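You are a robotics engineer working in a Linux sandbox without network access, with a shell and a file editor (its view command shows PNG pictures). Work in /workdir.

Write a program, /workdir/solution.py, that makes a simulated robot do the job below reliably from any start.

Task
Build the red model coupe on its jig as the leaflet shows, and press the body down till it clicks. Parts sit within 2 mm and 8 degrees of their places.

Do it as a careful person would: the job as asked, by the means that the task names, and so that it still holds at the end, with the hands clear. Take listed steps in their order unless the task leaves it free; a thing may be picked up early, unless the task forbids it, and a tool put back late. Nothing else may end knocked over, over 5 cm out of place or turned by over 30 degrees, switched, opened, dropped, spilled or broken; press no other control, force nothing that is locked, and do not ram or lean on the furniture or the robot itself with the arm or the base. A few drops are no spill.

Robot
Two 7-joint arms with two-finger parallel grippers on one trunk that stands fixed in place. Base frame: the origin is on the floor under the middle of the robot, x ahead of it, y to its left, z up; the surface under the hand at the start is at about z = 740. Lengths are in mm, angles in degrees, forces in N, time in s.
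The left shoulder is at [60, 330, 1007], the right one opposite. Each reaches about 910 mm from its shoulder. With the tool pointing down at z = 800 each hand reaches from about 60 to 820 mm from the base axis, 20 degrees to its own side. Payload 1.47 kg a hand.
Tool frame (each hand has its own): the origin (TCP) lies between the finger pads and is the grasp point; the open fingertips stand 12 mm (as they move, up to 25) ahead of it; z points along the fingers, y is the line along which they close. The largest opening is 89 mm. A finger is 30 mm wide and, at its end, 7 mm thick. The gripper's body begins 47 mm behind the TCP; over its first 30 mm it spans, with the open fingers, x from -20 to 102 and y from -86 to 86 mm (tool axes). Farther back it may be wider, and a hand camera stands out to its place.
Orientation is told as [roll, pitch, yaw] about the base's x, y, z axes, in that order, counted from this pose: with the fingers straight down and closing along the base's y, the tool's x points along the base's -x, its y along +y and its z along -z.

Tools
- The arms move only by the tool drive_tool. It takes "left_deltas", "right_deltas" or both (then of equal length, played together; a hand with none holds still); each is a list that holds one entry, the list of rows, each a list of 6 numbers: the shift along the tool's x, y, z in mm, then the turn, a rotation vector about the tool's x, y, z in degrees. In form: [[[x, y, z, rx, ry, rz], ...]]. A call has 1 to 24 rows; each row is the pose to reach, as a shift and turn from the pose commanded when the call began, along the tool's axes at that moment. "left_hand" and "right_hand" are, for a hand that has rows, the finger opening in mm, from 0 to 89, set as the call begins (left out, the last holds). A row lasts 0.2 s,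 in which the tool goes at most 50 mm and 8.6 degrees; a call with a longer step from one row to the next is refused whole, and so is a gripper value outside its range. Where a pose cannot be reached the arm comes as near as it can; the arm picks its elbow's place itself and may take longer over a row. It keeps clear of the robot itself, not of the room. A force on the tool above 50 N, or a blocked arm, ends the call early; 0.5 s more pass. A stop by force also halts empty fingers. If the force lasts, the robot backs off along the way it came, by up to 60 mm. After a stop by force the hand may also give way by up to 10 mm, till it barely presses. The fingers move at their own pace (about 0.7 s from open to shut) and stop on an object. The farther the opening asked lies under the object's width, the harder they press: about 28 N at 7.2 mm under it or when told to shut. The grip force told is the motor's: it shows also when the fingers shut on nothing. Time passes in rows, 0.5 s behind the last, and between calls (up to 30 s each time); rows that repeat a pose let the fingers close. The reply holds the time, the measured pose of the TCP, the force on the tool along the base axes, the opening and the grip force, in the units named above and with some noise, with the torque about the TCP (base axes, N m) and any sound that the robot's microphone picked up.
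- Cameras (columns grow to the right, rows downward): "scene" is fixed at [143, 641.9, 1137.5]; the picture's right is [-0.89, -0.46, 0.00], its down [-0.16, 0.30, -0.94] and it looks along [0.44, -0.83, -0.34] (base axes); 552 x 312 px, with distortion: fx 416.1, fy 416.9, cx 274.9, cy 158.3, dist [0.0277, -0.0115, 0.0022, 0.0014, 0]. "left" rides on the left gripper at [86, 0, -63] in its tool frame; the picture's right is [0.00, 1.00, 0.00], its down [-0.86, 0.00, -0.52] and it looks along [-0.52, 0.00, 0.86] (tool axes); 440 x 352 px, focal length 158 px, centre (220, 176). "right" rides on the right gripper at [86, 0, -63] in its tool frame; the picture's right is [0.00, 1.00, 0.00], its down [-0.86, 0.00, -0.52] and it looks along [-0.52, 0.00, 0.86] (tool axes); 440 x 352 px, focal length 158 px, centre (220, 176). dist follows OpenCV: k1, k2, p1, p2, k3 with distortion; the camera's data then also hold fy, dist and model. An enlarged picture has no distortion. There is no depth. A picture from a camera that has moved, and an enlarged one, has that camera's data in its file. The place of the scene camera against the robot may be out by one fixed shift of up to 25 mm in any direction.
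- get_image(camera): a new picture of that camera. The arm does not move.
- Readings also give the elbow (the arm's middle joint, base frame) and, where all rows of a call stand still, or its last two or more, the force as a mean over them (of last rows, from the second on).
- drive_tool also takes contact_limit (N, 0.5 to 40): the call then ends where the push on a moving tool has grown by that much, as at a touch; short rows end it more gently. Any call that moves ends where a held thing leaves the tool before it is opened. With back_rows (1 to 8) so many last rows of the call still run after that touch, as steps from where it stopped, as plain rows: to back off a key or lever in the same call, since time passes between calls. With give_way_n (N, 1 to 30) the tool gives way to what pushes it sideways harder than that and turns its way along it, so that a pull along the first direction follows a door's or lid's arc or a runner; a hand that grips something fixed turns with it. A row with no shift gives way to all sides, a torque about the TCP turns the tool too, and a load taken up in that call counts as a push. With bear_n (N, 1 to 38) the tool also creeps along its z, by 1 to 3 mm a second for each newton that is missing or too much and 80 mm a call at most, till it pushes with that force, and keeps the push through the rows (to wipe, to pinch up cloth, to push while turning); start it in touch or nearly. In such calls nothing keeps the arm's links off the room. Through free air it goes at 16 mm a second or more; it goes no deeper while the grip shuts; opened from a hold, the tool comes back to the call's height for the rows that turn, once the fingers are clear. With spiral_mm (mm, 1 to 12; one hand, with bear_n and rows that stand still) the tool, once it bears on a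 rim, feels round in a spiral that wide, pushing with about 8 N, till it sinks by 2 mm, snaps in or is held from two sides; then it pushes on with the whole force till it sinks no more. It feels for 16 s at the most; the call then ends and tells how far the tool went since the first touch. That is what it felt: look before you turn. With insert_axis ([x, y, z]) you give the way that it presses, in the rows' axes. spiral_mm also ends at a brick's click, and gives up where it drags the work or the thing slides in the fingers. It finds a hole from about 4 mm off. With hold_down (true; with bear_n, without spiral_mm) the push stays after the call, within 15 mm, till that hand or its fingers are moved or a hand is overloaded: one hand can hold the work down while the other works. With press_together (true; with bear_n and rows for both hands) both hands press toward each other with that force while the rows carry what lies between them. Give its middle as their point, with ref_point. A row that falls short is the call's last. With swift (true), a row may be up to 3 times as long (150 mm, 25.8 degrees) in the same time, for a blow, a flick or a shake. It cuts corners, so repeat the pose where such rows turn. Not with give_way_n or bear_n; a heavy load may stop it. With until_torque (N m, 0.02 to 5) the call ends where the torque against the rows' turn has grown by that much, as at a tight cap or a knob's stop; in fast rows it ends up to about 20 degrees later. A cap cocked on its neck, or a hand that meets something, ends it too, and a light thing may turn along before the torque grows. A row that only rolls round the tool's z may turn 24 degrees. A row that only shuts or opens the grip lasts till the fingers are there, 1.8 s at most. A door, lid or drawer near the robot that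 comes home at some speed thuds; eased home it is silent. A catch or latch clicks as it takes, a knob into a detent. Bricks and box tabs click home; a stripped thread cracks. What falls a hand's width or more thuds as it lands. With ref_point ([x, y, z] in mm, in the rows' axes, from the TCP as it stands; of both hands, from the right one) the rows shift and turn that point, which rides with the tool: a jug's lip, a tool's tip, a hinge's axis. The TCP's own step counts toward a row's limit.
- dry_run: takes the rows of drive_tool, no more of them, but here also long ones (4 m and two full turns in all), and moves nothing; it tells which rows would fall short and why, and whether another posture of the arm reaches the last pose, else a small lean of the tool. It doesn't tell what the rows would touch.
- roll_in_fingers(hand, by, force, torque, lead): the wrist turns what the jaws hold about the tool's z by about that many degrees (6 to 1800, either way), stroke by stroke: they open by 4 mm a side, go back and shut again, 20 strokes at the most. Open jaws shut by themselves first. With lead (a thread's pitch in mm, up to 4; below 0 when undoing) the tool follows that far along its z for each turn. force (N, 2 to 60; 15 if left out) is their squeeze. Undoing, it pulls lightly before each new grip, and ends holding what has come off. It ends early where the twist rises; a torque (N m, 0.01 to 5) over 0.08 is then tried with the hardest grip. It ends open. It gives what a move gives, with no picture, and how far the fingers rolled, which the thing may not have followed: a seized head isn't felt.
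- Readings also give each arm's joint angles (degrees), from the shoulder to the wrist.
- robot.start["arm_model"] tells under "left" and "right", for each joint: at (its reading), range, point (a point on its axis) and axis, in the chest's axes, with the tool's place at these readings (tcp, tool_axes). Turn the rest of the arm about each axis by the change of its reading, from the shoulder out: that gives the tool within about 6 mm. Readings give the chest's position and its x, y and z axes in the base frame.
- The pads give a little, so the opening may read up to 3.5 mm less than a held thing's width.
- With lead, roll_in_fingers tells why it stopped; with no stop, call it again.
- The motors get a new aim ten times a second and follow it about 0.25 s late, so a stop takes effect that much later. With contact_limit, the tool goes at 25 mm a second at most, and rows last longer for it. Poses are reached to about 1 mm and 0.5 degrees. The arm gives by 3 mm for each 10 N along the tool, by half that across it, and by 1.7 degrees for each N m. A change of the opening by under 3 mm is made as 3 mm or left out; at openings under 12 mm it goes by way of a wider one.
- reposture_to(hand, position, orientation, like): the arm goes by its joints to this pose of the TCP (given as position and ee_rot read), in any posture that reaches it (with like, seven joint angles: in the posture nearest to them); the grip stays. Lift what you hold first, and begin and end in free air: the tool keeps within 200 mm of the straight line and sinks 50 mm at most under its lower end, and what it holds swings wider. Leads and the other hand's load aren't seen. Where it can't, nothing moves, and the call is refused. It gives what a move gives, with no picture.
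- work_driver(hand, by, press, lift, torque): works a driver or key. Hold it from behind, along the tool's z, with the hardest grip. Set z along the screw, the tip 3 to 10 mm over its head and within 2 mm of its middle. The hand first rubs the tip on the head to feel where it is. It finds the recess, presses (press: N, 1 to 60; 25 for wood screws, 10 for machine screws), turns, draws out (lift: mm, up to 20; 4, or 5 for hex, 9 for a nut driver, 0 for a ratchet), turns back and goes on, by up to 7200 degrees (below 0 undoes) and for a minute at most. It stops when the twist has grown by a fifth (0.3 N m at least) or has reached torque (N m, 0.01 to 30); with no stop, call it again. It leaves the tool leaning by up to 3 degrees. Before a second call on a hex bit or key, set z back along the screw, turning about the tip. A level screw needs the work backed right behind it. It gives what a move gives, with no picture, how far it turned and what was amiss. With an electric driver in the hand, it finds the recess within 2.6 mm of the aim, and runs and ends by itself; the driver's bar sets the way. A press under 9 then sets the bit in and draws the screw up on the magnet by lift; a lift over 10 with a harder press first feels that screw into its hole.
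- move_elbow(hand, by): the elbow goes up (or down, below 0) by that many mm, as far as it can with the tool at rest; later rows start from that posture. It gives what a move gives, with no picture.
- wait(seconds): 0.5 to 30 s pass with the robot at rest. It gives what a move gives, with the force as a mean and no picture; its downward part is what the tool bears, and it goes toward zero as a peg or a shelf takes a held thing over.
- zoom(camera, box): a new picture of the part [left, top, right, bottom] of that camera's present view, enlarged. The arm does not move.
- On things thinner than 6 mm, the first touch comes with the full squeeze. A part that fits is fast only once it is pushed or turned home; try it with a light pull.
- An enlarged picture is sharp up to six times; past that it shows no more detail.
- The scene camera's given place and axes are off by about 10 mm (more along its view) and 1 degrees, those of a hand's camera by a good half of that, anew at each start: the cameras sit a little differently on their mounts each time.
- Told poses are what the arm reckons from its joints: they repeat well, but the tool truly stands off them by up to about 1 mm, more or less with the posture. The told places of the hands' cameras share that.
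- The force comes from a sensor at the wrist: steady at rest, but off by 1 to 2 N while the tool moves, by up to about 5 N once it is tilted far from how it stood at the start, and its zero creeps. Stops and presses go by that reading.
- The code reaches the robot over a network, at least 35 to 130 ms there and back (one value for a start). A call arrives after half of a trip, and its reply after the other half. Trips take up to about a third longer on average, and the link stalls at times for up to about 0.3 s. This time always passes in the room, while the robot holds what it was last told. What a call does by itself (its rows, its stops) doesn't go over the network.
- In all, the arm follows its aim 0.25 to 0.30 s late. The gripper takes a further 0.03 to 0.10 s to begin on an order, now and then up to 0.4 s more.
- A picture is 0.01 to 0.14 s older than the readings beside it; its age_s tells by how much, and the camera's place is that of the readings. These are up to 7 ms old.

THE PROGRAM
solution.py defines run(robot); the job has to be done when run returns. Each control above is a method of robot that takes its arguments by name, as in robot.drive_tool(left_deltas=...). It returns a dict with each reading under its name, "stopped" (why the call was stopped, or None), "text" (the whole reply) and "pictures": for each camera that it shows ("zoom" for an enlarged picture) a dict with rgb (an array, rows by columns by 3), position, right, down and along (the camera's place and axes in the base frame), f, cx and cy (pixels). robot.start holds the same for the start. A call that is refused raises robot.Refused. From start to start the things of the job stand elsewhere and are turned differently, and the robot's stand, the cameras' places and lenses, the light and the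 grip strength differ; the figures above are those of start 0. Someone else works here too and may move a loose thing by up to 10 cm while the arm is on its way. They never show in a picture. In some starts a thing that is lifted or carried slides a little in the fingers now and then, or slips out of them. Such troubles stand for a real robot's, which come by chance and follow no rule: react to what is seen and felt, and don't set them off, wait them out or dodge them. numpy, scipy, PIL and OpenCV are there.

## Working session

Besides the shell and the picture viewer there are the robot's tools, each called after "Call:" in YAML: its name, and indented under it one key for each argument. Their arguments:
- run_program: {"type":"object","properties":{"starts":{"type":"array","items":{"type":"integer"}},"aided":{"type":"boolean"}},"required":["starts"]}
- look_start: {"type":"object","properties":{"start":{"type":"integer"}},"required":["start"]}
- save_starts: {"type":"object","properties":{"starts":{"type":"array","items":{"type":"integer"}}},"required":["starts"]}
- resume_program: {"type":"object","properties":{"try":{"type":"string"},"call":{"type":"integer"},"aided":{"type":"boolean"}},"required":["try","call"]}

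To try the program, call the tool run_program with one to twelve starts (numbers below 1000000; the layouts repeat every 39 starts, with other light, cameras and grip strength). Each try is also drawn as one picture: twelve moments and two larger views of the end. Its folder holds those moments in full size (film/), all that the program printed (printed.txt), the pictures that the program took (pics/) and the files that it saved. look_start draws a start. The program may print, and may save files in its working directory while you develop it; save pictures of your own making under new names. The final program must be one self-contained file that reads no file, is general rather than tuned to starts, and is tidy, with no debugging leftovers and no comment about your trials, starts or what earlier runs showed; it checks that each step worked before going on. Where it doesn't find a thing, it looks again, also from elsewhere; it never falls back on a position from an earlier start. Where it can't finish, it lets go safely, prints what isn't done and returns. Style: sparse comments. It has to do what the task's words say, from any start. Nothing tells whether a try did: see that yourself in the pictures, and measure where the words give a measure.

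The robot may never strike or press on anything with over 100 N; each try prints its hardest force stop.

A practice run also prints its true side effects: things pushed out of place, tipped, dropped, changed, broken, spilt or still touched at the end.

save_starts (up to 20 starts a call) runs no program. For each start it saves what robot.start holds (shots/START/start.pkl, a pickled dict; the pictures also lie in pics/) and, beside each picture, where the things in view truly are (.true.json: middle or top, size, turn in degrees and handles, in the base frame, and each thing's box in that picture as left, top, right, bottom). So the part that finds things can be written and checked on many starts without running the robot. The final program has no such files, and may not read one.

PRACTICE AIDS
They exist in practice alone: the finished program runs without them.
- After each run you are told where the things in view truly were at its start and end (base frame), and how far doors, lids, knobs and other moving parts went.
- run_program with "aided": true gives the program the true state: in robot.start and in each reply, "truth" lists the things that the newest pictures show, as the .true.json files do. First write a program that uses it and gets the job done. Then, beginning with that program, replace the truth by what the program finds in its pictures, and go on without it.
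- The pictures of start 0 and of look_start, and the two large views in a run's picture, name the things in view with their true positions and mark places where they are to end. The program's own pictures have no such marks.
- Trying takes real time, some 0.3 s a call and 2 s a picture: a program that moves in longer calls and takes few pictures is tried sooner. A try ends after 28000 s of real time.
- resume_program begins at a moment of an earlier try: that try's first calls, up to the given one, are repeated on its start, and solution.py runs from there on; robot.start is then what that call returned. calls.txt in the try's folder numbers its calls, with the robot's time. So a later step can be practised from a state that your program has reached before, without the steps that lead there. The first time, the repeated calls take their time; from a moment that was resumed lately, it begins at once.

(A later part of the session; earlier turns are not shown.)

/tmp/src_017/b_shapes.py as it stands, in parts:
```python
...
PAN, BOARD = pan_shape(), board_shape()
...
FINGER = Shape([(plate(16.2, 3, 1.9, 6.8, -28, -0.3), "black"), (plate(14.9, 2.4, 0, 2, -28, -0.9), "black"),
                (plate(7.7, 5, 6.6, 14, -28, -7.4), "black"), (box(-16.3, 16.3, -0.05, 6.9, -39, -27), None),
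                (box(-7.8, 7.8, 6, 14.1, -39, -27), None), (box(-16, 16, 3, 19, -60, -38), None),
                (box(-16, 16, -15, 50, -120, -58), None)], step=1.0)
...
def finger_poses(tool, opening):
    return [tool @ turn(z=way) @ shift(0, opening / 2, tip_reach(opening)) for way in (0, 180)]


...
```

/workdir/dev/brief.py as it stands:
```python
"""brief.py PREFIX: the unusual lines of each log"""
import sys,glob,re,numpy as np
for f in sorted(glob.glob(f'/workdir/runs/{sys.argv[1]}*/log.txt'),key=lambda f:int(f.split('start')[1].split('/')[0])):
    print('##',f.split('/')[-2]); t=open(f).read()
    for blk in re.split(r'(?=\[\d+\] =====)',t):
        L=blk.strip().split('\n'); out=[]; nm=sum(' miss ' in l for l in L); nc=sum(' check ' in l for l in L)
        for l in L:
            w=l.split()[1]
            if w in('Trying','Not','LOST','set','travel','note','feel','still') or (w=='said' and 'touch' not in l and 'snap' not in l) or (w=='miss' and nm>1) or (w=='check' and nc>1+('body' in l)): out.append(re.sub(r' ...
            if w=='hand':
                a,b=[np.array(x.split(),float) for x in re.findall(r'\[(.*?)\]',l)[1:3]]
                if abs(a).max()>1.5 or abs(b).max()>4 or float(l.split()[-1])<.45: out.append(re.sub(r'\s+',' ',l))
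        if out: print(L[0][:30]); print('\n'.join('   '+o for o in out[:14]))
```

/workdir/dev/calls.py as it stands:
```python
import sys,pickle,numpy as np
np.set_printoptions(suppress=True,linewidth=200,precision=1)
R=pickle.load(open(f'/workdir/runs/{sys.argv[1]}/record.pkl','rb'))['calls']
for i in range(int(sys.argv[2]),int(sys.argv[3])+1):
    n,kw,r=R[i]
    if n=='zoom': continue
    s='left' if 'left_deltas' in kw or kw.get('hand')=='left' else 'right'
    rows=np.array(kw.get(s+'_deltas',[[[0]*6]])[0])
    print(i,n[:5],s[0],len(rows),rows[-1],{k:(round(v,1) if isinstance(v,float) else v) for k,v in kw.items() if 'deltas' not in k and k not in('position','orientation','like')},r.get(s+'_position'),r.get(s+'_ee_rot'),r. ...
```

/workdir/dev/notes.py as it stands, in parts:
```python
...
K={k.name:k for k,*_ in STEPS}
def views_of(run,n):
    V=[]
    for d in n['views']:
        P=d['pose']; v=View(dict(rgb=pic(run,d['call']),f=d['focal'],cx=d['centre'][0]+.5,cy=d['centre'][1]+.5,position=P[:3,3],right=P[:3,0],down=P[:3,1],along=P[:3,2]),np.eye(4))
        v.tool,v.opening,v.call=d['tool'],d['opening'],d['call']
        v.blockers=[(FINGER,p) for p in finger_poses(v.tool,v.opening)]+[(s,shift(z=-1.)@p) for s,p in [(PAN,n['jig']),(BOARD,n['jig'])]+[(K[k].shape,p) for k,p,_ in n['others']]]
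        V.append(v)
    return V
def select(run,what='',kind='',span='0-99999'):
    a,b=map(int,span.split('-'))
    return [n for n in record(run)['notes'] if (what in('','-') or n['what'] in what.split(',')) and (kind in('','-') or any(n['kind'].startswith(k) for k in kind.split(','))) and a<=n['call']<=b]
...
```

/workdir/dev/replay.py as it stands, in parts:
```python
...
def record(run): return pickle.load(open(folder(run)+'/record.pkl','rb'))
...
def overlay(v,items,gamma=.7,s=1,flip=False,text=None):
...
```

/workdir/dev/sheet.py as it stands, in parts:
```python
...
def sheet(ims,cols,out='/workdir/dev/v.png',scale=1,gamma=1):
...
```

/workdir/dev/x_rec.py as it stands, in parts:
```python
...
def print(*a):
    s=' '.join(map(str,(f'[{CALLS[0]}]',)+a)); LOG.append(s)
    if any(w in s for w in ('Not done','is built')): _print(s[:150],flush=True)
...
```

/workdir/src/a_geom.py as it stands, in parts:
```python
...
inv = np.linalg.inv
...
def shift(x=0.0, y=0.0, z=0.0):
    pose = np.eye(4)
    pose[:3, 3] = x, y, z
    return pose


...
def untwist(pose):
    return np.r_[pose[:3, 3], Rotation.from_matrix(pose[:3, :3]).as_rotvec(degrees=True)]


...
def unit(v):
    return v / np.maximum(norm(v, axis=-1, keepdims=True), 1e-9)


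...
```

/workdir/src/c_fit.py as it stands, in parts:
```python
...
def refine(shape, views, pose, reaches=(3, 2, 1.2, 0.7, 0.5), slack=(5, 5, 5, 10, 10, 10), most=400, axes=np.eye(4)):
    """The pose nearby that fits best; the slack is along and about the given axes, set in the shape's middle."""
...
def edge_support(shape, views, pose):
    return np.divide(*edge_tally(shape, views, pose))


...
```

```bash
cd /workdir; python3 dev/brief.py 023 110 | grep -v check; dev/lg 023_start10 60 330 130
```

```text
## 023_start1
[131] ===== wheel set
   [153] hand [-0.5 -0.3 2.9] [-0.8 -8.3 -0.8] 0.68
   [159] hand [-0.3 0.1 0.1] [-0.3 -5.2 -0.2] 0.71
[169] ===== engine
   [191] hand [-1. -0.6 2.7] [ 0.6 -0.5 -0. ] 0.68
[318] ===== spare wheel
   [344] hand [-1.2 -0.1 -5.3] [ 0.1 -0.3 0. ] 0.82
   [344] set down 6.3 [400. 7. 739.] 0.0
[395] ===== tub
   [416] hand [-0.3 0. 2.5] [-0.1 1.8 0.1] 0.72
[509] ===== dashboard
## 023_start9
[44] ===== wheel set
   [116] hand [-1.7 -0. -2.6] [0.4 7.1 1. ] 0.5
   [125] feel sank 19.1 [-1.1 -0.6] [-0.5 0.5 18.3]
   [144] hand [-1.2 0.5 1.9] [-0.5 0.1 0.3] 0.63
   [144] miss 0.0 [ 0.4 1.4 16.3 -0.8 0. -0.2] [-2.6 2.1 5. ]
   [163] feel sank 17.3 [-1.1 1.6] [-0. 1.8 16.4]
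   [182] miss 0.0 [ 0.5 3.2 17.1 -0.2 -0. -0.4] [-1.3 1.1 5. ]
   [193] feel sank 5.6 [0.2 1. ] [-0.1 0.8 4.8]
   [212] miss 0.0 [2.4 2.1 3. 0.2 0. 0. ] [-2.1 2.2 4.6]
   [238] miss 0.0 [3.2 2.7 3.1 0.2 0. 0.2] [-0.8 1.4 4.2]
   [239] set down 4.4 [400. 115. 738.] 0.0
[246] ===== wheel set
   [270] hand [-0.9 -0.3 -1. ] [-1. 11.6 -1.1] 0.64
   [292] hand [-0.7 0.1 0.6] [0.3 7.8 0.3] 0.62
   [292] miss 0.0 [ 0.2 2.6 3.1 -0.1 -0. -0.5] [-0.6 1. 3.9]
   [304] feel sank 18.1 [-1. 0.6] [-1. 0.7 16.6]
   [310] feel sank 7.3 [-1.1 -0.6] [-0.9 0.1 6.6]
   [316] feel sank 6.5 [-1.1 -0.6] [-1.5 -1.2 4.9]
   [318] miss 0.0 [-1.7 -1.5 5.4 -0.1 0. -0.2] [0.3 0. 0.3]
   [330] feel sank 16.8 [-1. 0.6] [-0.8 1.2 15.9]
   [345] feel sank 15.4 [-1.3 -1.7] [-1.7 0. 14.5]
   [364] miss 0.0 [-2.9 -0.7 15.2 -1. 0. 0.4] [-3.3 1. 5.5]
   [375] feel sank 17.2 [0.2 1. ] [ 0.2 0.4 16.5]
   [389] feel sank 16.5 [-1.9 -0.6] [-2.4 -0.8 15.6]
   [402] feel sank 15.4 [-1.9 0.6] [-2.2 1.5 14.7]
   [404] miss 0.0 [-3. -2.3 15.1 0.2 -0. 0.3] [ 0.5 -2.4 2.8]
[418] ===== wheel set
   [441] hand [-1.1 -0.7 -1. ] [-0.8 7.6 -2.1] 0.61
   [450] feel sank 17.2 [-1.1 -0.6] [-1.2 0.3 16.1]
   [469] miss 0.0 [ 0. 1.3 15.1 -0.9 0. -1. ] [-2. 0.7 4.7]
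   [481] feel sank 17.2 [-1. 0.6] [-1.5 1.1 16.5]
   [483] feel sank 16.7 [-0.2 -0.5] [ 0. -0.9 15.9]
   [488] feel sank 15.9 [-1. 0.6] [-1.8 1.2 14.3]
   [491] miss 0.0 [-2.5 -0.4 15.3 -0.1 -0. 0.2] [0.4 0. 0.2]
   [503] feel sank 17.2 [-1. 0.6] [-0.9 0.9 16.3]
   [522] miss 0.0 [-2. 2.2 16.5 -0.2 -0. 0.2] [-1.3 0.2 3.9]
   [535] feel sank 17.0 [-1.1 -0.6] [-1.9 0.1 16. ]
   [540] feel sank 15.7 [-1. 0.6] [-1.5 0.9 13.7]
   [548] feel sank 3.7 [ 1. -1.1] [-0.3 -1.5 2.6]
   [550] hand [-0.1 0.1 -0.1] [ 0.2 -12.2 0.1] 0.69
   [550] miss 0.0 [-1.6 -1.2 2.8 -0.7 -0. -0.1] [-0.3 -1.3 1. ]
[558] ===== wheel set
   [598] feel sank 17.2 [-1.9 -0.6] [-2. 0.2 16.3]
   [617] hand [-0.8 0.3 0.5] [ 1. 12.1 0.8] 0.67
   [617] miss 0.1 [-0.6 0.5 15.7 -0.7 0. -0.8] [-1.6 2.9 3.3]
   [630] feel sank 17.3 [-1.1 -0.6] [-1.4 0.4 16.2]
   [649] miss 0.0 [-2.3 1.3 16.2 -0.4 -0. -0. ] [-3.4 2.1 6.1]
   [658] feel sank 17.5 [-0.2 -0.5] [ 0.1 -1.4 16.5]
   [672] feel sank 16.1 [-1.9 -0.6] [-1.9 0.2 15. ]
   [691] miss 0.0 [-0. 1.1 15.5 -0.4 -0. -0.1] [-3.4 1.7 5. ]
   [714] feel sank 16.7 [-0.2 -2.2] [-0.7 -1.5 15.9]
   [716] feel sank 16.1 [-0.2 -0.5] [-0.7 -0.8 15.4]
   [725] feel sank 15.7 [ 1.6 -0. ] [ 1.1 -0.6 15. ]
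   [727] miss 0.0 [ 0.9 1.9 15.3 0.1 0. 0.5] [-0.2 0.1 0.3]
   [728] set down 4.4 [400. 115. 738.] 0.0
   [731] hand [-0. 0. -0.3] [-0.2 -9.9 0.4] 0.67
[738] ===== wheel set
   [761] hand [-1. -0.8 -1.1] [-0.9 7.8 -2.2] 0.62
   [770] feel sank 16.8 [-1.1 -0.6] [-1.6 -0.2 16. ]
   [776] feel sank 16.1 [-1.1 -0.6] [-1. 0.4 15.4]
   [795] hand [-0.5 0.3 0.3] [ 0.4 -4.1 0.8] 0.65
   [795] miss 0.1 [-1.2 0.8 15.2 -1.2 -0. -0.5] [-2.7 2. 5. ]
   [807] feel sank 16.8 [-1. 0.6] [-0.8 0.4 16.1]
   [821] feel sank 16.0 [-1.9 -0.6] [-2.4 -0.3 15.1]
   [823] feel sank 1.7 [-0.2 -0.5] [-0.2 -1. 0.6]
   [825] hand [-0.6 0.3 0.5] [0.5 7.9 0.5] 0.7
   [825] miss 0.0 [-0.7 -1. 0. -0.1 -0. -0.3] [ 0.7 -0.4 1.4]
[848] ===== wheel set
   [871] hand [-3.3 -0. -0.4] [ 0.3 -78.8 -0.1] 0.67
   [879] feel sank 17.0 [-1. 0.6] [-0.3 0.6 16.3]
   [891] feel sank 16.0 [-1.1 1.6] [-1.3 1.6 15.3]
   [906] feel sank 14.9 [-1.3 -1.7] [-1.2 -1.5 14. ]
   [908] miss 0.3 [ 1.3 -1. 14.3 -0.2 0. 0.2] [-0.2 0.4 -0.2]
   [917] feel sank 17.2 [-0.2 -0.5] [-0.2 -0.4 16. ]
   [924] feel held 2.1 [-0.2 -1.4] [-1.6 5.2 1.4]
   [926] miss 0.3 [ 1.6 1.6 1.6 0.1 -0. 0.2] [-1.6 6.1 1.6]
   [937] feel sank 17.5 [0.2 1. ] [ 0.2 1.2 16.7]
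   [956] miss 0.3 [ 2.6 1.5 17.1 -0.3 -0. -0. ] [-1.4 2.4 3.4]
   [968] feel sank 2.3 [-1. 0.6] [-1.4 1.4 0.9]
   [971] miss 0.3 [ 1. 0.8 -0.3 0.2 -0. 0.3] [ 0. 0.2 -0.1]
[983] ===== engine
   [1006] hand [-1.1 0.9 -3. ] [-0. 1.5 0.3] 0.66
   [1014] feel sank 8.1 [-1. 0.6] [-0.9 0.9 7. ]
   [1016] feel sank 5.3 [-0.2 -0.5] [-0.5 -1. 4.4]
[1030] ===== plenum
   [1061] feel sank 3.9 [-1. 0.6] [-1. 0.5 2.5]
[1074] ===== plenum
   [1098] hand [-0.9 -0.6 -3.7] [-0.4 1.8 -0.4] 0.75
   [1103] miss 0.8 [ 0.4 3.8 6.4 -0.1 -0.2 0.3] [0.3 0. 0.1]
   [1129] miss 0.8 [ 2. 4.9 6.3 -0.2 -0.3 0.4] [-0.8 0.4 3.6]
   [1150] feel sank 6.2 [-1.9 -0.6] [-2. -0.2 4.6]
   [1153] miss 0.8 [ 0.1 1.8 1. -0.1 -0.3 0.1] [0.2 0.7 0.1]
[1163] ===== silencer
   [1205] feel sank 5.8 [-1.3 -1.7] [-1.6 -1.5 4.5]
[1373] ===== dashboard
## 023_start10
[132] ===== wheel set
   [320] Not done: no wheel set was found. Still to be fitted: wheel set, engine, plenum, plenum, silencer, spare
## 023_start11
[138] ===== wheel set
   [156] Trying again: the wheel set has moved.
[526] ===== tub
   [555] feel sank 3.5 [-0.2 -0.5] [ 0. -0.4 2.6]
[570] ===== seat
   [598] hand [ 0.7 -0.2 1.5] [ 0. 10.9 0.4] 0.62
   [598] miss 0.7 [-0.9 -0.7 -1.6 0. 11.2 -0.6] [-0.6 -0.3 2.1]
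   [603] hand [-1.9 0.2 -0.2] [ -0.1 -11. -0.8] 0.6
   [609] hand [ 1.9 -0. 0.2] [-0.1 11.2 0.2] 0.61
   [609] miss 0.7 [-2.1 -0.1 -1.4 0.2 11.5 -0.3] [-1.1 -0.3 -0.1]
   [614] hand [-2.4 0.1 0.5] [ -0. -10.8 -0.6] 0.61
   [620] feel sank 2.2 [ 0.8 -0. ] [ 0.8 -0.8 1. ]
   [623] hand [-2. 0.1 -2.3] [ 0.3 -8.5 -0.6] 0.61
   [623] miss 0.7 [ 1.6 0.6 2.2 -0.5 -8.2 0.4] [-1.2 -0.7 -0.1]
   [627] hand [ 2.1 -0.1 2. ] [-0.2 8. 0.9] 0.58
   [638] feel sank 2.5 [ 1. -1.1] [ 0.6 -1.1 0.3]
   [641] hand [2. 0. 0.3] [-0.2 12. 0. ] 0.58
   [641] miss 0.7 [-1. 0.8 -1.8 0.6 11.9 0.2] [-1.2 -0.3 0. ]
   [642] set down 6.1 [436. 7. 739.] 25.0
[652] ===== seat
   [675] hand [ 0.7 -0. -1.8] [-0.2 -1.2 -0. ] 0.59
[691] ===== seat
   [721] miss 0.0 [-1.7 0.5 2. -0.4 -0.4 -0. ] [-1.1 -0.4 0.4]
   [732] feel sank 5.0 [0.2 1. ] [0.4 1. 4.2]
   [751] hand [-1.6 -0.1 -1.6] [-0. -8.6 0.5] 0.52
   [751] miss 0.0 [-0.1 -0.5 2.9 -0.1 -8.6 -0.6] [-2.6 0.3 3.7]
   [766] feel sank 4.3 [ 1. -1.1] [ 0.5 -0.2 3.2]
   [777] feel sank 3.2 [0.2 1.8] [0.8 1. 2.4]
   [796] miss 0.3 [-0.7 1.7 1.9 -0.3 -0.1 0.1] [-3.1 2.2 3.9]
   [822] miss 0.2 [-0.4 -0.8 1.7 -0.2 -0.5 0.1] [-2.7 1.2 4. ]
   [823] set down 5.6 [436. 7. 739.] 5.0
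   [826] hand [-1.2 -0.2 1.7] [-0.1 1.3 0.4] 0.57
[869] ===== dashboard
[987] ===== body
   [1009] hand [0. 0.1 0.9] [ 0.2 -1.2 -0. ] 0.44
## 023_start12
[132] ===== wheel set
   [159] hand [-0.5 0.2 0.3] [0.3 8.3 0. ] 0.58
[246] ===== plenum
   [272] hand [-1.7 -0.5 1.6] [ 0.3 -2.5 0.3] 0.77
[433] ===== seat
   [461] hand [ 0.4 0. -0.9] [-0.6 6.5 -0.1] 0.59
   [461] miss 0.0 [ 0.9 0. 1.3 -0.5 -6.3 0.1] [-0.1 0.6 2.1]
   [485] feel sank 2.6 [ 1.1 -2. ] [ 0. -1.1 1.8]
   [488] miss 0.2 [ 1.8 -0. 1.2 -0.2 -1.6 0.1] [0.2 1.4 2.7]
[498] ===== dashboard
## 023_start13
[131] ===== wheel set
   [153] hand [0. 0.2 1.7] [0.2 0.5 0.4] 0.49
[408] ===== seat
   [436] hand [ 1.7 -0.2 0.7] [-0. 11.6 0.6] 0.59
   [436] miss 0.0 [-1.9 -0.5 -0.8 -0.1 11.3 -0.6] [0.2 0.6 0.4]
   [443] hand [-1.8 0.1 -0.6] [ 0.1 -11.6 -0.3] 0.59
   [449] hand [ 1.7 -0. 0.7] [-0.2 11.6 0.2] 0.59
   [449] miss 0.0 [-1.9 -0.1 -0.6 0.1 11.5 -0.5] [ 0.4 0.5 -0.1]
   [454] hand [-1.8 0. -0.6] [ 0.3 -11.6 -0.2] 0.59
   [460] hand [ 1.7 -0. 0.7] [-0.3 11.4 0.2] 0.6
   [460] miss 0.0 [-2. -0.7 -1.2 0.3 11.2 -0.2] [ 0.8 0.6 -0.4]
   [465] hand [-1.8 0. -0.6] [ 0.3 -11.5 -0.2] 0.59
   [471] miss 0.0 [-0.3 -0.2 -0.1 -0.4 -0.4 0.5] [ 0.4 0.2 -0.3]
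[520] ===== dashboard
[646] ===== body
   [666] hand [ 1.1 0.2 -2.4] [-0.1 0.9 -0.3] 0.54
[82] straight left [-14. -52. 0. 145. -24. 84. 49.] [ 1. -44. -11. 146. -8. 78. 57.] [0. 0.2 0.1 0.1 0.1 0.1] None
[94] survey body692,-93 tub473,-325 dash559,-333 spar586,-285 seat619,-331 seat469,-142 engi467,54 wing457,-73 whee498,133 whee669
[104] examine wheel set [ 274 274 273 -112 -114] 0.74 [669. 222.5 757.6] 9
[104] pick left cost 0.2 w77 lean 9 spare 0.0 True
[107] pre [-0. -0.2 0. ] 0.7
[110] grip 76.8 77.0 [-0.2 -0.6 0.2] [-0.1 0.1 2.4]
[114] sight [-0.4 -0.4 -0.2] 198 0.65
[115] hand [ 0.1 -0.2 -0.2] [-0. -0.6 -0.4] 0.67
[121] hand [ 0. -0. 0.1] [-0. -1. -0.] 0.7
[121] miss 0.0 [-0.5 0. -0.1 -0.2 0. -0.1] [ 0.2 -0.3 0.4]
[126] straight left [ 35. 41. 0. 88. -29. 62. -55.] [ 22. 35. 18. 88. -11. 58. -48.] [ 0.1 -0. 0. -0.2 -0.1 -0. ] None
[132] check wheel [-0.2 -0.2 -0.1 -0.1 -0. -0.3] 0.68 base [0.3 0.2 0.1]
[132] ===== wheel set
[140] examine wheel set [ -65 -75 -89 -100 -109] 0.19 [497.2 130.7 788.3] 88
[156] straight right [ -0. -10. 0. 102. 1. 88. 120.] [ -1. -8. 2. 102. -4. 89. 120.] [-0. -0.2 -0. -0. 0. 0. ] None
[193] survey body692,-93 tub473,-325 dash558,-333 spar586,-285 seat469,-141 seat619,-331 engi467,54 wing456,-74 sile621,81 plen676
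[195] straight left [ 22. -19. 0. 93. 15. 93. 142.] [ 10. -0. 13. 93. -3. 91. 143.] [ 0.1 0.1 0.2 0.1 0.1 -0. ] None
[217] rummage [581. -93. 774.] [ 582. -102. 780.] -155 0.09
[217] rummage [581. -77. 774.] [579. -65. 777.] -125 0.14
[217] rummage [567. 13. 774.] [565. 21. 791.] -74 0.22
[217] rummage [553. 5. 774.] [551. 4. 793.] -99 0.18
[217] rummage [537. -3. 774.] [539. -11. 817.] -150 0.1
[217] rummage [581. 5. 774.] [580. -3. 763.] -72 0.2
[217] rummage [551. -11. 774.] [555. -19. 799.] -136 0.13
[217] rummage [595. 13. 774.] [583. 7. 794.] -106 0.17
[217] rummage [567. -5. 774.] [564. 4. 794.] -126 0.14
[217] rummage [535. -19. 774.] [541. -20. 815.] -174 0.08
[217] rummage [521. -29. 774.] [516. -37. 806.] -156 0.1
[217] rummage [581. -13. 774.] [580. -3. 763.] -72 0.2
[217] rummage [595. -5. 774.] [604. -11. 790.] -154 0.12
[217] rummage [551. -27. 774.] [553. -31. 770.] -122 0.12
[217] rummage [567. -21. 774.] [568. -28. 778.] -159 0.09
[217] rummage [609. 3. 774.] [605. -5. 778.] -151 0.12
[217] rummage [537. -35. 774.] [544. -42. 800.] -146 0.12
[217] rummage [523. -45. 774.] [516. -50. 801.] -141 0.13
[232] straight right [ 3. 18. 0. 74. 6. 91. 93.] [10. 16. -8. 74. -3. 91. 92.] [-0.5 0. 0.2 -0.1 0.1 0.1] None
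[268] survey body692,-93 tub473,-325 dash559,-333 spar586,-285 seat619,-331 seat469,-142 engi467,54 wing457,-73 sile621,83 plen676
[284] straight right [ -0. -10. 0. 102. 1. 88. 119.] [ -1. -8. 1. 102. -4. 89. 120.] [ 0. -0.4 0. -0. 0. 0.1] None
[320] survey body692,-93 tub473,-325 dash558,-333 spar586,-285 seat469,-141 seat619,-331 engi467,54 wing456,-74 sile621,81 plen676
[320] Not done: no wheel set was found. Still to be fitted: wheel set, engine, plenum, plenum, silencer, spare wheel, tub, seat, s
[321] cpu 246
```

```bash
cd /workdir && grep -h " cal " runs/023_*/log.txt; dev/lg 023_start9 100 146 130; grep -E "sight|check|grip|pre|pick" runs/023_start9/log.txt | tr -s ' ' | awk 'NR>28' | cut -c1-90 | head -90; cat dev/crop.py
```

```text
[21] cal left [-0.6 -0.5 -4.3  0.  -0.5  0.2] 0.25 0.46 0.62
[37] cal right [-5.4 -2.5  5.3 -0.3 -0.4  0.5] 0.21 0.53 0.75
[22] cal left [-0.2 -0.   2.   0.1 -0.1 -0.5] 0.24 0.55 0.73
[40] cal right [-2.4  0.8 -1.7  0.5 -0.3  0.2] 0.2 0.5 0.71
[22] cal left [-1.3 -2.2 -8.4  0.1  0.1 -0.1] 0.24 0.5 0.57
[42] cal right [-0.2  3.6 -8.6 -0.8  0.5 -1. ] 0.14 0.44 0.62
[22] cal left [ -0.1   0.8 -10.2  -0.3  -0.3   0.1] 0.26 0.5 0.61
[39] cal right [ 1.1 -0.9  6.6 -0.1  0.4  0.2] 0.19 0.47 0.7
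[23] cal left [ 0.4 -0.3  8.2 -0.5  0.3 -0.1] 0.18 0.56 0.75
[39] cal right [ 4.6 -2.  10.6 -0.3  0.5 -0.1] 0.15 0.47 0.72
[24] cal left [ 2.5  5.6  7.7 -0.5  0.3  0.1] 0.38 0.52 0.73
[44] cal right [-1.9 -1.3  3.6  0.3  0.  -0.4] 0.31 0.51 0.72
[105] examine wheel set [ 142 136 1 -82 -106] 0.55 [724.8 159.5 760.5] 21
[105] pick left cost 0.3 w77 lean 1 spare 0.0 True
[108] pre [ 1.2 -1.1 0. ] 0.56
[111] grip 77.1 77.0 [ 0.1 0.1 -0.1] [0. 0. 0.4]
[115] sight [-0.1 -1.2 -0.2] 183 0.61
[116] hand [-1.7 -0. -2.6] [0.4 7.1 1. ] 0.5
[120] said ['stopped in row 4 (left hand): touch'] [-0.1 -0.3 0.9]
[125] feel sank 19.1 [-1.1 -0.6] [-0.5 0.5 18.3]
[126] said ['stopped in row 3 (left hand): touch'] [-0.6 0.6 0.9]
[144] hand [-1.2 0.5 1.9] [-0.5 0.1 0.3] 0.63
[144] miss 0.0 [ 0.4 1.4 16.3 -0.8 0. -0.2] [-2.6 2.1 5. ]
[749] pick left cost 0.3 w77 lean 1 spare 0.0 True
[753] pre [-0.1 1.1 0. ] 0.67
[756] grip 76.8 77.0 [ 0.3 -0.4 0.4] [0. 0.3 0.3]
[760] sight [ 1.2 -0.2 0.9] 145 0.44
[798] sight [-0.7 0.5 0.1] 180 0.54
[836] check wheel [ 1.1 -1.8 -2.1 -0.5 0. -0.3] 0.53 base [ 0.1 -0.1 0. ]
[848] check wheel [ 0.2 -1.7 -0.6 0.7 -0. 0.2] 0.5 base [-0. -0.6 -0.9]
[860] pick left cost 0.8 w77 lean 9 spare 0.0 True
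[863] pre [ 0.7 -0.7 0. ] 0.65
[866] grip 76.8 77.0 [-0.1 0.2 0.1] [0.2 0.2 0.3]
[870] sight [-0.3 -2.5 0.2] 136 0.46
[911] sight [-0. -0.3 0.1] 157 0.55
[929] sight [ 0.9 -0.9 -0.2] 156 0.53
[959] sight [-0.4 0.3 0.5] 141 0.51
[983] check wheel [-0.2 0.4 -0.8 -0.1 -0. -0.4] 0.49 base [ 0.8 0.2 -0.2]
[994] pick left cost 0.5 w38 lean 14 spare 0.0 True
[998] pre [ 0.4 -1.3 -0. ] 0.74
[1001] grip 37.2 37.6 [-0.6 -0.1 -0.1] [0.3 0.4 0.1]
[1005] sight [ 2. 1. -0.2] 99 0.61
[1030] check engin [ 0.5 -0.1 -0.8 -0.6 -0.2 0. ] 0.51 base [0.1 0. 0.1]
[1040] pick right cost 0.9 w30 lean 0 spare 0.0 True
[1044] pre [ 1. -0.8 -0. ] 0.52
[1047] grip 30.0 30.1 [ 0.2 -0. -1.5] [ 0.2 0. -0.8]
[1052] sight [3. 0.1 1.8] 118 0.74
[1074] check plenu [-0.5 0.4 0.3 0.6 0. -0.2] 0.85 base [ 0.1 0.5 -0. ]
[1087] pick left cost 1.4 w30 lean 2 spare 0.0 True
[1090] pre [ 0. -0.2 0. ] 0.86
[1093] grip 30.0 30.1 [ 0. -0.4 -0.3] [ 0.2 0.1 -0.2]
[1097] sight [0.6 1.3 1. ] 144 0.74
[1106] sight [ 0.5 -0.3 0.2] 142 0.73
[1132] sight [-0.1 -0.5 0.4] 139 0.71
[1163] check plenu [ 0.5 -0.2 -0. -1.1 0.2 -0.4] 0.65 base [-0.3 0.1 -0.6]
[1175] pick left cost 0.8 w42 lean 0 spare 0.0 True
[1178] pre [-0.5 -0.4 0. ] 0.61
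[1181] grip 42.0 42.1 [-0.2 -0.5 0. ] [ 0.2 0.2 -0.1]
[1186] sight [-1.5 1.3 -1. ] 97 0.63
[1218] check silen [ 1.3 0.5 -1.5 -0.3 -1.9 -0.1] 0.7 base [ 0.2 -0.2 -0.2]
[1229] pick right cost 1.4 w22 lean 1 spare 0.0 True
[1233] pre [0.1 0. 0. ] 0.8
[1236] grip 21.7 22.0 [-0.1 0.7 -1. ] [ 0.6 -0.2 -0.4]
[1241] sight [-1.4 0.4 -0.8] 101 0.6
[1259] check spare [ 0.4 -0.4 -0.3 -0.9 -0.6 -0. ] 0.73 base [ 0.3 0.6 -0.1]
[1270] pick right cost 0.1 w64 lean 0 spare 0.0 True
[1273] pre [-0.2 0.2 -0. ] 0.77
[1276] grip 64.4 64.5 [0.7 0.5 0.1] [ 0.5 -0.1 -0.2]
[1280] sight [ 0.9 0.6 -0.5] 94 0.58
[1298] check tub [-0.2 0.2 0.1 0. -0.3 0.1] 0.72 base [-0.1 -0.2 -0.4]
[1309] pick right cost 1.4 w14 lean 0 spare 0.0 True
[1313] pre [-0.1 0.4 0. ] 0.66
[1316] grip 13.1 13.6 [-0.1 -0.6 -0.1] [ 0.9 0.3 -0.1]
[1320] sight [-0.2 -0.2 0.1] 316 0.72
[1337] check seat [ 0. -0.1 -0.2 -0.2 -0.3 -0.3] 0.64 base [-0.3 -0.4 -0.4]
[1346] pick right cost 1.2 w14 lean 0 spare 0.0 True
[1349] pre [0.1 0.2 0. ] 0.66
[1352] grip 13.1 13.6 [-0.3 0.3 0.1] [ 0.6 -0.2 -0.4]
[1356] sight [-0.2 -0.2 -0.2] 282 0.73
[1373] check seat [ 0.2 0. -0.1 0.1 -0.5 0.6] 0.66 base [-0.2 -0.2 -0.1]
[1383] pick right cost 1.2 w12 lean 0 spare 0.0 True
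[1387] pre [ 0. 0.1 -0. ] 0.65
[1390] grip 12.0 12.100000000000001 [-0.2 0.2 0.2] [ 1. -0.6 -0.5]
[1394] sight [-0. -0.1 -0. ] 353 0.71
[1411] check dashb [-0.5 0.2 0.2 -0.1 -0.3 -0.5] 0.63 base [-0.3 -0.4 -0.1]
[1417] check wheel [ 0.2 -1.2 0.1 0.2 -0. -0.3] 0.63 base [ 0.4 0.2 -0.2]
[1424] check wheel [ 0.1 0.4 -0.1 -0. -0. -0. ] 0.65 base [-0.1 0.1 -0.2]
[1431] check engin [-0.1 0.3 0.1 -0.2 1.5 0.3] 0.61 base [ 0.1 -0.1 -0.2]
[1438] check plenu [-0.1 0. 0.3 0.1 -1.6 0.6] 0.84 base [ 0.1 0. -0.3]
[1445] check plenu [ 0.4 0.1 -0.3 0.4 -1.6 -0.8] 0.82 base [0.1 0.2 0.1]
[1452] check silen [-0.1 -0.3 0.1 0.3 -0.6 0.7] 0.7 base [ 0.5 -0.2 -0. ]
[1459] check spare [ 0.3 -0.3 -0.2 -0. -0.7 0. ] 0.71 base [-0.1 0.3 -0.2]
[1465] check tub [ 0.3 -0.1 0. -0.1 -0.2 -0.1] 0.74 base [ 0. 0. -0.1]
[1472] check seat [-0.3 -0.2 -0.2 -0.1 -0.3 -0.2] 0.6 base [0.2 0.1 0.1]
[1479] check seat [ 0.1 -0. -0.1 0.3 -0.5 0.7] 0.63 base [0.1 0.1 0. ]
[1485] check dashb [-0.6 0.2 0.1 0.1 0.6 -0.3] 0.63 base [ 0. 0. -0.]
[1496] pick right cost 0.1 w80 lean 0 spare 0.0 True
[1499] pre [0.1 0.1 0. ] 0.65
[1502] grip 78.8 79.6 [-0. -0.1 0.5] [-0.4 -1. 2.2]
[1506] sight [0. 0. 0.] 0 0.0
[1525] check body [-0.1 0.5 1. 0. -0.2 -0.2] 0.6 base [-0.1 -0. 0. ]
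[1543] press right [-2.3 -1.2 25.4] snap [-0.2 -0.3 -0.8]
[1552] check body [ 0.6 -0.4 -0.1 -0.1 -0.4 -0.2] 0.6 base [-0.2 0. 0. ]
[1562] pick right cost 2.0 w68 lean 17 spare 0.0 True
[1565] pre [0.5 0. 0. ] 0.83
[1568] grip 68.4 68.16 [-0.7 0.2 0.4] [ 0.4 -0.9 -0.3]
[1573] sight [0. 0.1 0.5] 167 0.54
[1592] check wing [-0.1 0.3 0.2 0.1 -1.9 -0.2] 0.69 base [ 0.1 0.7 -0.1]
"""crop.py RUNS what kind [span]: tight crops"""
from notes import *
import os
def crop(v,shape,pose,size=330,raw=False,text=None):
    px=v.project(apply(pose,shape.corners)); c=(px.min(0)+px.max(0))/2; h=np.ptp(px,axis=0).max()/2*1.15; s=size/2/h
    M=np.array([[s,0,size/2-s*c[0]],[0,s,size/2-s*c[1]]])
    im=cv2.warpAffine((255*(v.rgb/255.)**.7).astype('u1'),M,(size,size),flags=cv2.INTER_CUBIC)
    if not raw:
        e=Edges(shape,v,pose,.6,3000); q=v.project(apply(pose,e.points))*s+M[:,2]
        ok=e.weights(e.offset,max(.6*e.scale,2))/np.maximum(e.length,1e-3)>.2
        for p,o in zip(q.round().astype(int),ok): im[p[1]:p[1]+2,p[0]:p[0]+2]=(0,255,255) if o else (255,0,255)
    if text: cv2.putText(im,text,(3,14),0,.45,(0,0,0),3); cv2.putText(im,text,(3,14),0,.45,(255,255,0),1)
    return im
if __name__=='__main__':
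    ims=[]
    for run in sys.argv[1].split(','):
        for n in select(run,*sys.argv[2:]):
            for v in views_of(run,n)[:int(os.environ.get('NV',9))]:
                ims.append(crop(v,K[n['kind']].shape,n['pose'],int(os.environ.get('S',330)),os.environ.get('RAW'),f"{run[-2:]} {v.call} {n['what']}"))
    print(len(ims)); sheet(ims[:int(os.environ.get('N',15))],int(os.environ.get('C',5)))
```

```bash
cd /workdir/dev && cat notes.py && cat > t27.py <<'E'
from crop import *
run='023_start9'; ims=[]
N=record(run)['notes']
for n in [n for n in N if n['call'] in (108,115,116,144,825,1006,1098)]:
    v=views_of(run,n)[0]; fs=[(FINGER,p) for p in finger_poses(v.tool,v.opening)]
    v2=copy.copy(v); v2.blockers=[]
    a=overlay(v,[(K[n['kind']].shape,n['pose']),(PAN,n['jig'])],s=1.5); b=overlay(v2,fs,s=1.5,text=f"{n['call']} {n['what']}"); raw=overlay(v,[],s=1.5)
    ims.append(np.where((b!=raw).any(2,keepdims=True),b,a))
sheet(ims[:6],3)
E
python3 t27.py
```

```text
"""notes.py RUN [what[,what]] [kind] [from-to]: overlays of noted fits"""
from replay import *
from i_bench import *
K={k.name:k for k,*_ in STEPS}
def views_of(run,n):
    V=[]
    for d in n['views']:
        P=d['pose']; v=View(dict(rgb=pic(run,d['call']),f=d['focal'],cx=d['centre'][0]+.5,cy=d['centre'][1]+.5,position=P[:3,3],right=P[:3,0],down=P[:3,1],along=P[:3,2]),np.eye(4))
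        v.tool,v.opening,v.call=d['tool'],d['opening'],d['call']
        v.blockers=[(FINGER,p) for p in finger_poses(v.tool,v.opening)]+[(s,shift(z=-1.)@p) for s,p in [(PAN,n['jig']),(BOARD,n['jig'])]+[(K[k].shape,p) for k,p,_ in n['others']]]
        V.append(v)
    return V
def select(run,what='',kind='',span='0-99999'):
    a,b=map(int,span.split('-'))
    return [n for n in record(run)['notes'] if (what in('','-') or n['what'] in what.split(',')) and (kind in('','-') or any(n['kind'].startswith(k) for k in kind.split(','))) and a<=n['call']<=b]
if __name__=='__main__':
    import os
    ims=[]
    for run in sys.argv[1].split(','):
      for n in select(run,*sys.argv[2:]):
        for v in views_of(run,n)[:int(os.environ.get('NV',9))]:
            im=overlay(v,[] if os.environ.get('RAW') else [(K[n['kind']].shape,n['pose'])]+([(K[n['base']].shape if n.get('base') else PAN,n['seen'])] if 'seen' in n else []),text=f"{run} {v.call} {n['what']} {n['kind']}",s=float(os.environ.get('S',440/v.size[0])))
            ims.append(im)
    print(len(ims)); sheet(ims[:24],int(os.environ.get('C',4)))
```

View /workdir/dev/v.png

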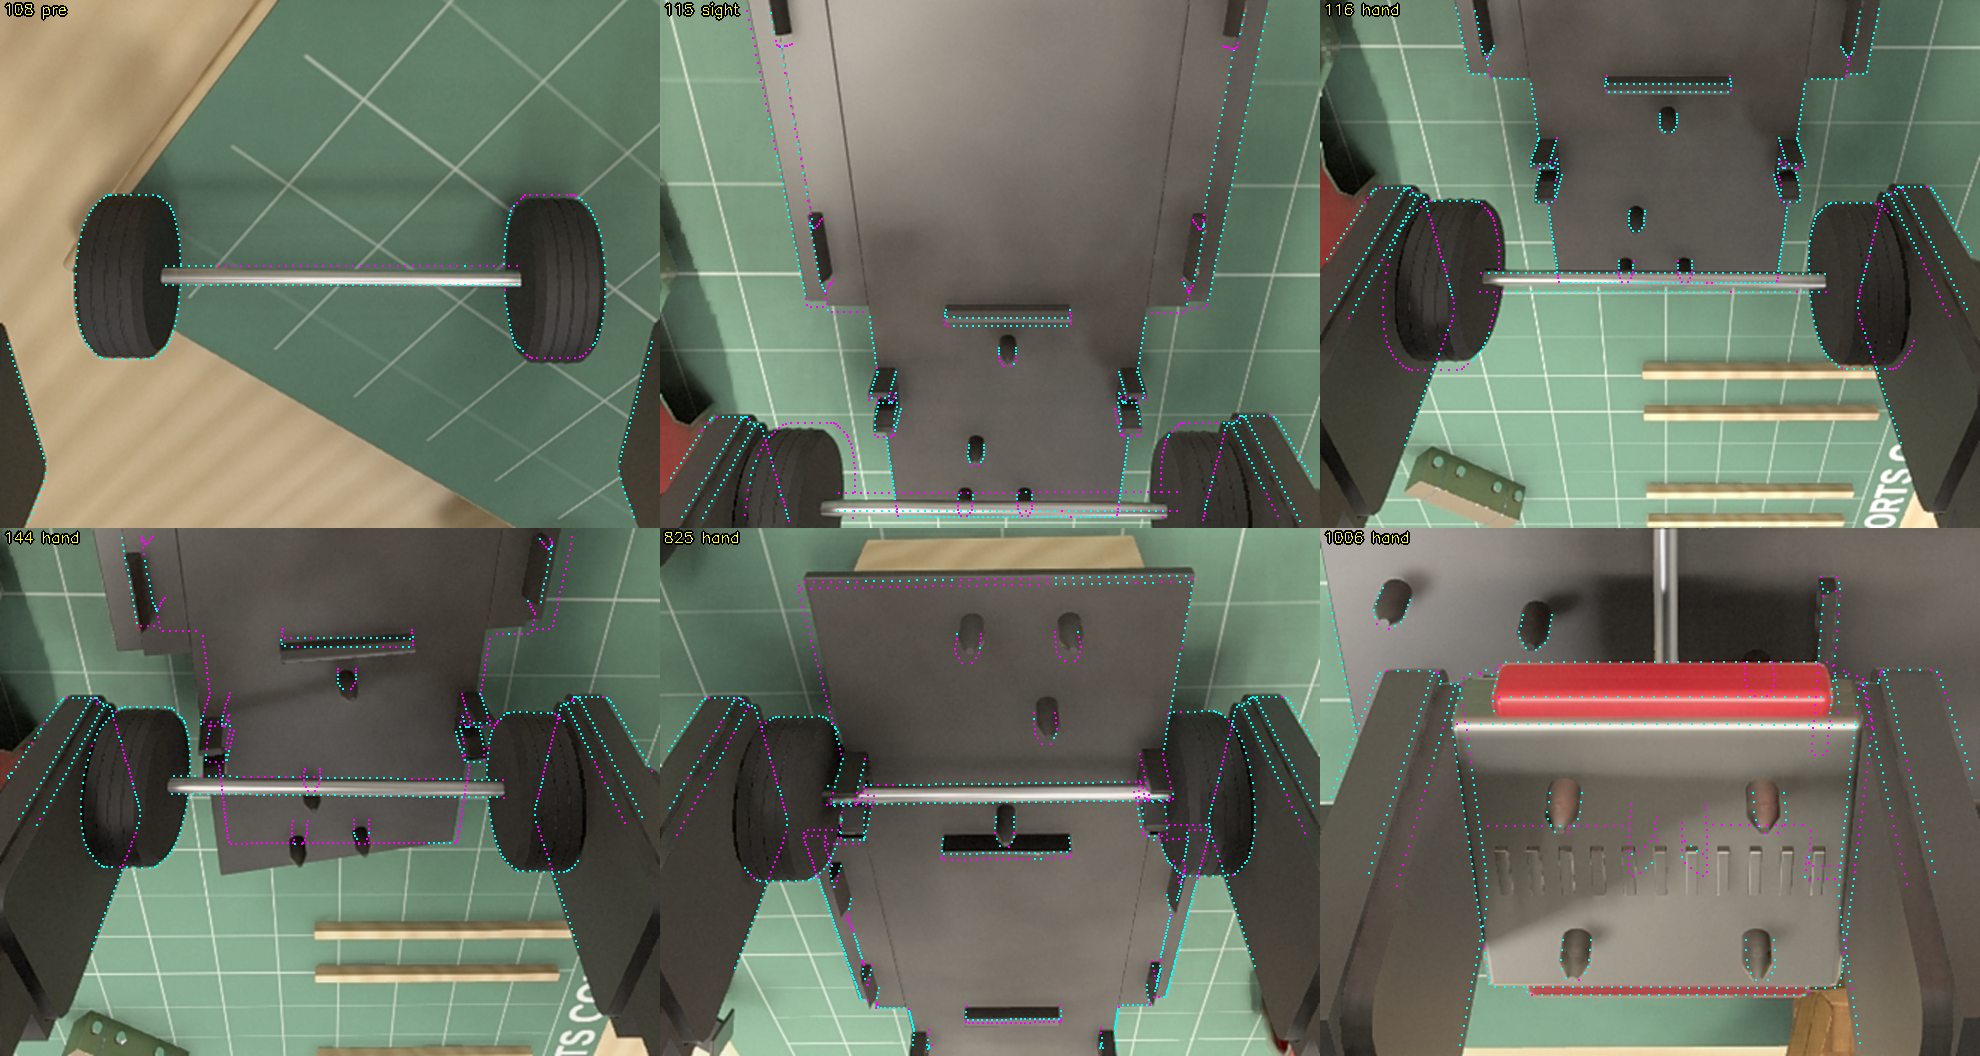

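```bash
cd /workdir/dev && python3 calls.py 023_start9 112 124; python3 calls.py 023_start9 144 153; cat > t28.py <<'E'
from crop import *
np.set_printoptions(precision=1)
run=sys.argv[1]
for n in select(run,'sight,hand','wheel',sys.argv[2]):
    v=views_of(run,n)[0]; sh=K[n['kind']].shape; jig=n['jig']
    v1=copy.copy(v); v1.blockers=v.blockers[:2]+[(sh,n['pose'])]
    pan=refine(PAN,[v1],n.get('seen',jig),(2,1.2,.7,.4,.3),(1,1,.3,.01,.01,.3))
    v2=copy.copy(v); v2.blockers=v.blockers[:2]
    ray=unit(n['pose'][:3,3]-v.eye)
    ax=max((refine(sh,[v2],shift(*ray*d)@n['pose'],(1.5,1,.6,.4,.3),(2,2,2,1,1,1)) for d in range(-4,5)),key=lambda p:edge_support(sh,[v2],p))
    print(n['call'],n['what'],'tool in jig',(inv(jig)@v.tool)[:3,3],'pan',untwist(inv(jig)@pan)[[0,1,2,5]],round(edge_support(PAN,[v1],pan),2),'axle',(inv(jig)@n['pose'])[:3,3],'->',(inv(pan)@ax)[:3,3],round(edge_support(sh,[v2],ax),2),'in tool',(inv(v.tool)@ax)[:3,3])
E
python3 t28.py 023_start9 100-330
```

```text
112 drive l 8 [  0.2  -0.2 -14.   -0.    0.    0. ] {'contact_limit': 12.0} [725.3, 162.1, 785.1] [-0.9, 0.7, 128.9] [-0.1, 0.1, 0.0] 77.1 21.7 None 
113 drive l 14 [ 66.6 237.  -25.1  -1.2  -0.3  38.7] {} [582.1, -39.2, 806.4] [0.1, 0.1, 90.3] [0.1, 0.0, 0.0] 77.1 21.8 None 
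117 drive l 5 [ 2.5  0.3  3.8 -0.5  2.9 -0.9] {'contact_limit': 4.0} [581.9, -41.8, 803.2] [0.6, 3.1, 91.0] [0.0, -0.1, 0.2] 77.1 22.5 None 
118 drive l 4 [-0.2 -0.   3.   0.  -0.  -0. ] {'contact_limit': 4.0} [582.1, -41.9, 800.1] [0.6, 3.1, 91.0] [0.0, 0.0, 0.4] 77.1 21.5 None 
119 drive l 4 [-0.2 -0.   3.   0.  -0.  -0. ] {'contact_limit': 4.0} [581.8, -41.4, 796.5] [0.6, 3.1, 91.0] [0.1, 0.0, 0.5] 77.1 21.1 None 
120 drive l 23 [-1.  -0.2 19.9  0.  -0.  -0. ] {'contact_limit': 3.0} [582.1, -41.7, 796.2] [0.7, 3.1, 91.0] [-0.1, -0.3, 0.9] 77.1 22.0 stopped in row 4 (left hand): the force on the tool changed by as much as was asked; the commanded pose now lies on the row's line, as far along as the tool got 
121 drive l 3 [ 0.5  0.1  1.3  0.  -0.  -0. ] {} [581.9, -41.4, 796.0] [0.8, 3.1, 91.0] [-0.2, 0.3, 2.5] 77.1 22.3 None 
122 drive l 3 [-0.5 -1.  -0.   0.  -0.  -0. ] {} [582.0, -41.5, 796.0] [0.8, 3.1, 91.0] [-1.1, -0.1, 3.2] 77.1 21.9 None 
123 drive l 3 [-1.   0.6 -0.   0.  -0.  -0. ] {} [582.1, -40.9, 795.9] [0.8, 3.1, 91.0] [-0.8, -1.1, 2.6] 77.1 21.4 None 
124 drive l 3 [ 0.4  1.1  0.   0.  -0.  -0. ] {} [581.9, -40.8, 795.8] [0.7, 3.1, 91.1] [0.1, 0.0, 2.9] 77.1 22.3 None 
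145 drive l 6 [-0.9  0.4 -9.7 -0.  -0.  -0. ] {} [582.5, -41.2, 804.3] [0.5, 2.8, 91.4] [0.0, 0.1, 0.0] 77.1 21.7 None 
149 drive l 4 [ 1.1 -0.1 -0.9  0.6 -0.2 -0.1] {'contact_limit': 4.0} [582.0, -42.7, 805.2] [-0.2, 2.9, 91.3] [-0.1, 0.0, 0.0] 77.1 22.8 None 
150 drive l 4 [-0.1 -0.1  3.4 -0.1 -0.1  0.1] {'contact_limit': 4.0} [582.3, -42.5, 801.9] [0.1, 2.5, 91.3] [0.1, -0.1, 0.4] 77.1 22.5 None 
151 drive l 4 [-0.   0.1  3.1  0.1  0.1  0. ] {'contact_limit': 4.0} [582.3, -42.8, 798.9] [0.1, 2.5, 91.3] [0.0, -0.2, 0.3] 77.1 21.7 None 
152 drive l 24 [-1.   0.1 20.   0.1  0.1  0. ] {'contact_limit': 3.0} [582.5, -42.9, 796.4] [0.1, 2.5, 91.3] [0.0, -0.1, 0.9] 77.1 21.9 stopped in row 5 (left hand): the force on the tool changed by as much as was asked; the commanded pose now lies on the row's line, as far along as the tool got 
153 drive l 3 [0.5 0.2 1.3 0.1 0.1 0. ] {} [582.2, -43.0, 796.3] [0.0, 2.9, 90.8] [-0.6, -0.5, 2.4] 77.1 22.0 None 
115 sight tool in jig [-52.8   2.1  39.9] pan [ 1.3 -0.1 -0.1  0.1] 0.61 axle [-50.8  -0.1  30.7] -> [-52.    1.5  29.5] 0.41 in tool [ 2.   0.8 10.5]
116 hand tool in jig [-54.    2.3  40.1] pan [ 0.1  0.1 -0.   0. ] 0.67 axle [-51.6   2.3  33.6] -> [-53.5   2.5  31.9] 0.62 in tool [ 0.5 -0.2  8.1]
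144 hand tool in jig [-52.2   1.9  28.8] pan [ 0.6  0.5  0.  -0.2] 0.22 axle [-50.6   1.4  20.5] -> [-51.6   1.1  20.1] 0.68 in tool [0.7 0.  8.7]
147 sight tool in jig [-51.9   2.7  37.5] pan [1.4 2.3 1.1 0.1] 0.32 axle [-52.6  -0.   29.5] -> [-51.9  -0.7  30.4] 0.37 in tool [1.1 1.2 6.1]
148 hand tool in jig [-51.9   2.7  37.5] pan [-0.2  0.6 -0.1 -0. ] 0.29 axle [-50.3   2.4  29.2] -> [-50.3   2.2  29.2] 0.71 in tool [ 1.  -0.2  8.4]
182 hand tool in jig [-52.1   3.5  29.5] pan [ 0.2  1.5 -0.  -0.2] 0.25 axle [-50.5   3.2  21.3] -> [-50.8   2.   21.2] 0.68 in tool [ 1.  -0.1  8.4]
185 sight tool in jig [-50.3   2.8  39.1] pan [0.2 3.5 0.7 0.1] 0.27 axle [-51.1   0.3  31. ] -> [-48.9  -1.8  32.6] 0.39 in tool [1.3 1.2 5.9]
186 hand tool in jig [-50.3   2.8  39.1] pan [-0.2  1.5  0.  -0.2] 0.29 axle [-48.8   2.6  30.8] -> [-48.7   1.4  30.7] 0.75 in tool [ 1.  -0.2  8.4]
212 hand tool in jig [-50.    2.4  15.5] pan [ 0.7  1.  -0.4 -0.1] 0.3 axle [-48.6   2.1   7.2] -> [-49.6   1.4   7.4] 0.55 in tool [0.7 0.  8.6]
215 sight tool in jig [-49.5   1.8  38.7] pan [0.1 3.  1.  0.2] 0.27 axle [-50.5  -0.7  30.4] -> [-48.9  -1.8  31. ] 0.38 in tool [0.3 0.8 6.7]
216 hand tool in jig [-49.6   1.9  38.7] pan [ 0.3 -0.6  0.   0.1] 0.19 axle [-48.2   1.6  30.4] -> [-48.6   2.8  30.4] 0.7 in tool [ 1.  -0.1  8.4]
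238 hand tool in jig [-49.2   2.9  15.6] pan [-0.3 -0.9 -0.   0.1] 0.21 axle [-47.8   2.7   7.3] -> [-47.8   4.    7.1] 0.57 in tool [0.7 0.  8.6]
242 hand tool in jig [-208.5 -178.     5.4] pan [0. 0. 0. 0.] 0.0 axle [-207.4 -178.1   -2.8] -> [-207.5 -177.6   -2.8] 0.69 in tool [ 1.  -0.2  8.2]
269 sight tool in jig [-52.4   2.   42.1] pan [0.6 3.  1.2 0. ] 0.25 axle [-50.6  -0.1  30.4] -> [-51.2  -1.1  29.9] 0.73 in tool [-1.8 -0.2 11. ]
270 hand tool in jig [-52.4   2.   42.1] pan [-0.3 -0.4  0.   0.1] 0.1 axle [-51.4   1.7  31.7] -> [-50.4   2.2  31.1] 0.71 in tool [-1.7 -0.2 11. ]
292 hand tool in jig [-52.9   3.   18.3] pan [-0.1 -0.2  0.2 -0.2] 0.19 axle [-50.8   2.6   7.3] -> [-50.9   2.6   7.2] 0.61 in tool [-1.6 -0.2 10.9]
295 sight tool in jig [-54.4   2.5  41.1] pan [ 0.4  3.8  2.1 -0.3] 0.36 axle [-50.8   0.   30.2] -> [-52.1  -2.2  27.5] 0.66 in tool [-2.4 -0.5 11.6]
296 hand tool in jig [-54.4   2.5  41.1] pan [1.  0.8 0.1 0.1] 0.17 axle [-52.4   2.1  30.1] -> [-53.4   1.6  30. ] 0.68 in tool [-1.7  0.1 11. ]
318 hand tool in jig [-54.1  -1.1  20.6] pan [-0.6 -0.2  0.2  0.1] 0.26 axle [-52.7  -1.5   9.6] -> [-52.2  -1.3   9.4] 0.59 in tool [-1.6 -0.2 10.9]
321 sight tool in jig [-53.7   2.3  42.2] pan [-1.2  0.   0.7  0.3] 0.41 axle [-50.3  -0.4  31.2] -> [-51.    1.2  32.5] 0.34 in tool [-1.7 -1.1  9. ]
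322 hand tool in jig [-52.9   2.5  42. ] pan [0.  0.4 0.3 0.3] 0.27 axle [-51.5   2.1  31. ] -> [-51.6   2.   30.8] 0.7 in tool [-1.5 -0.3 10.9]
```

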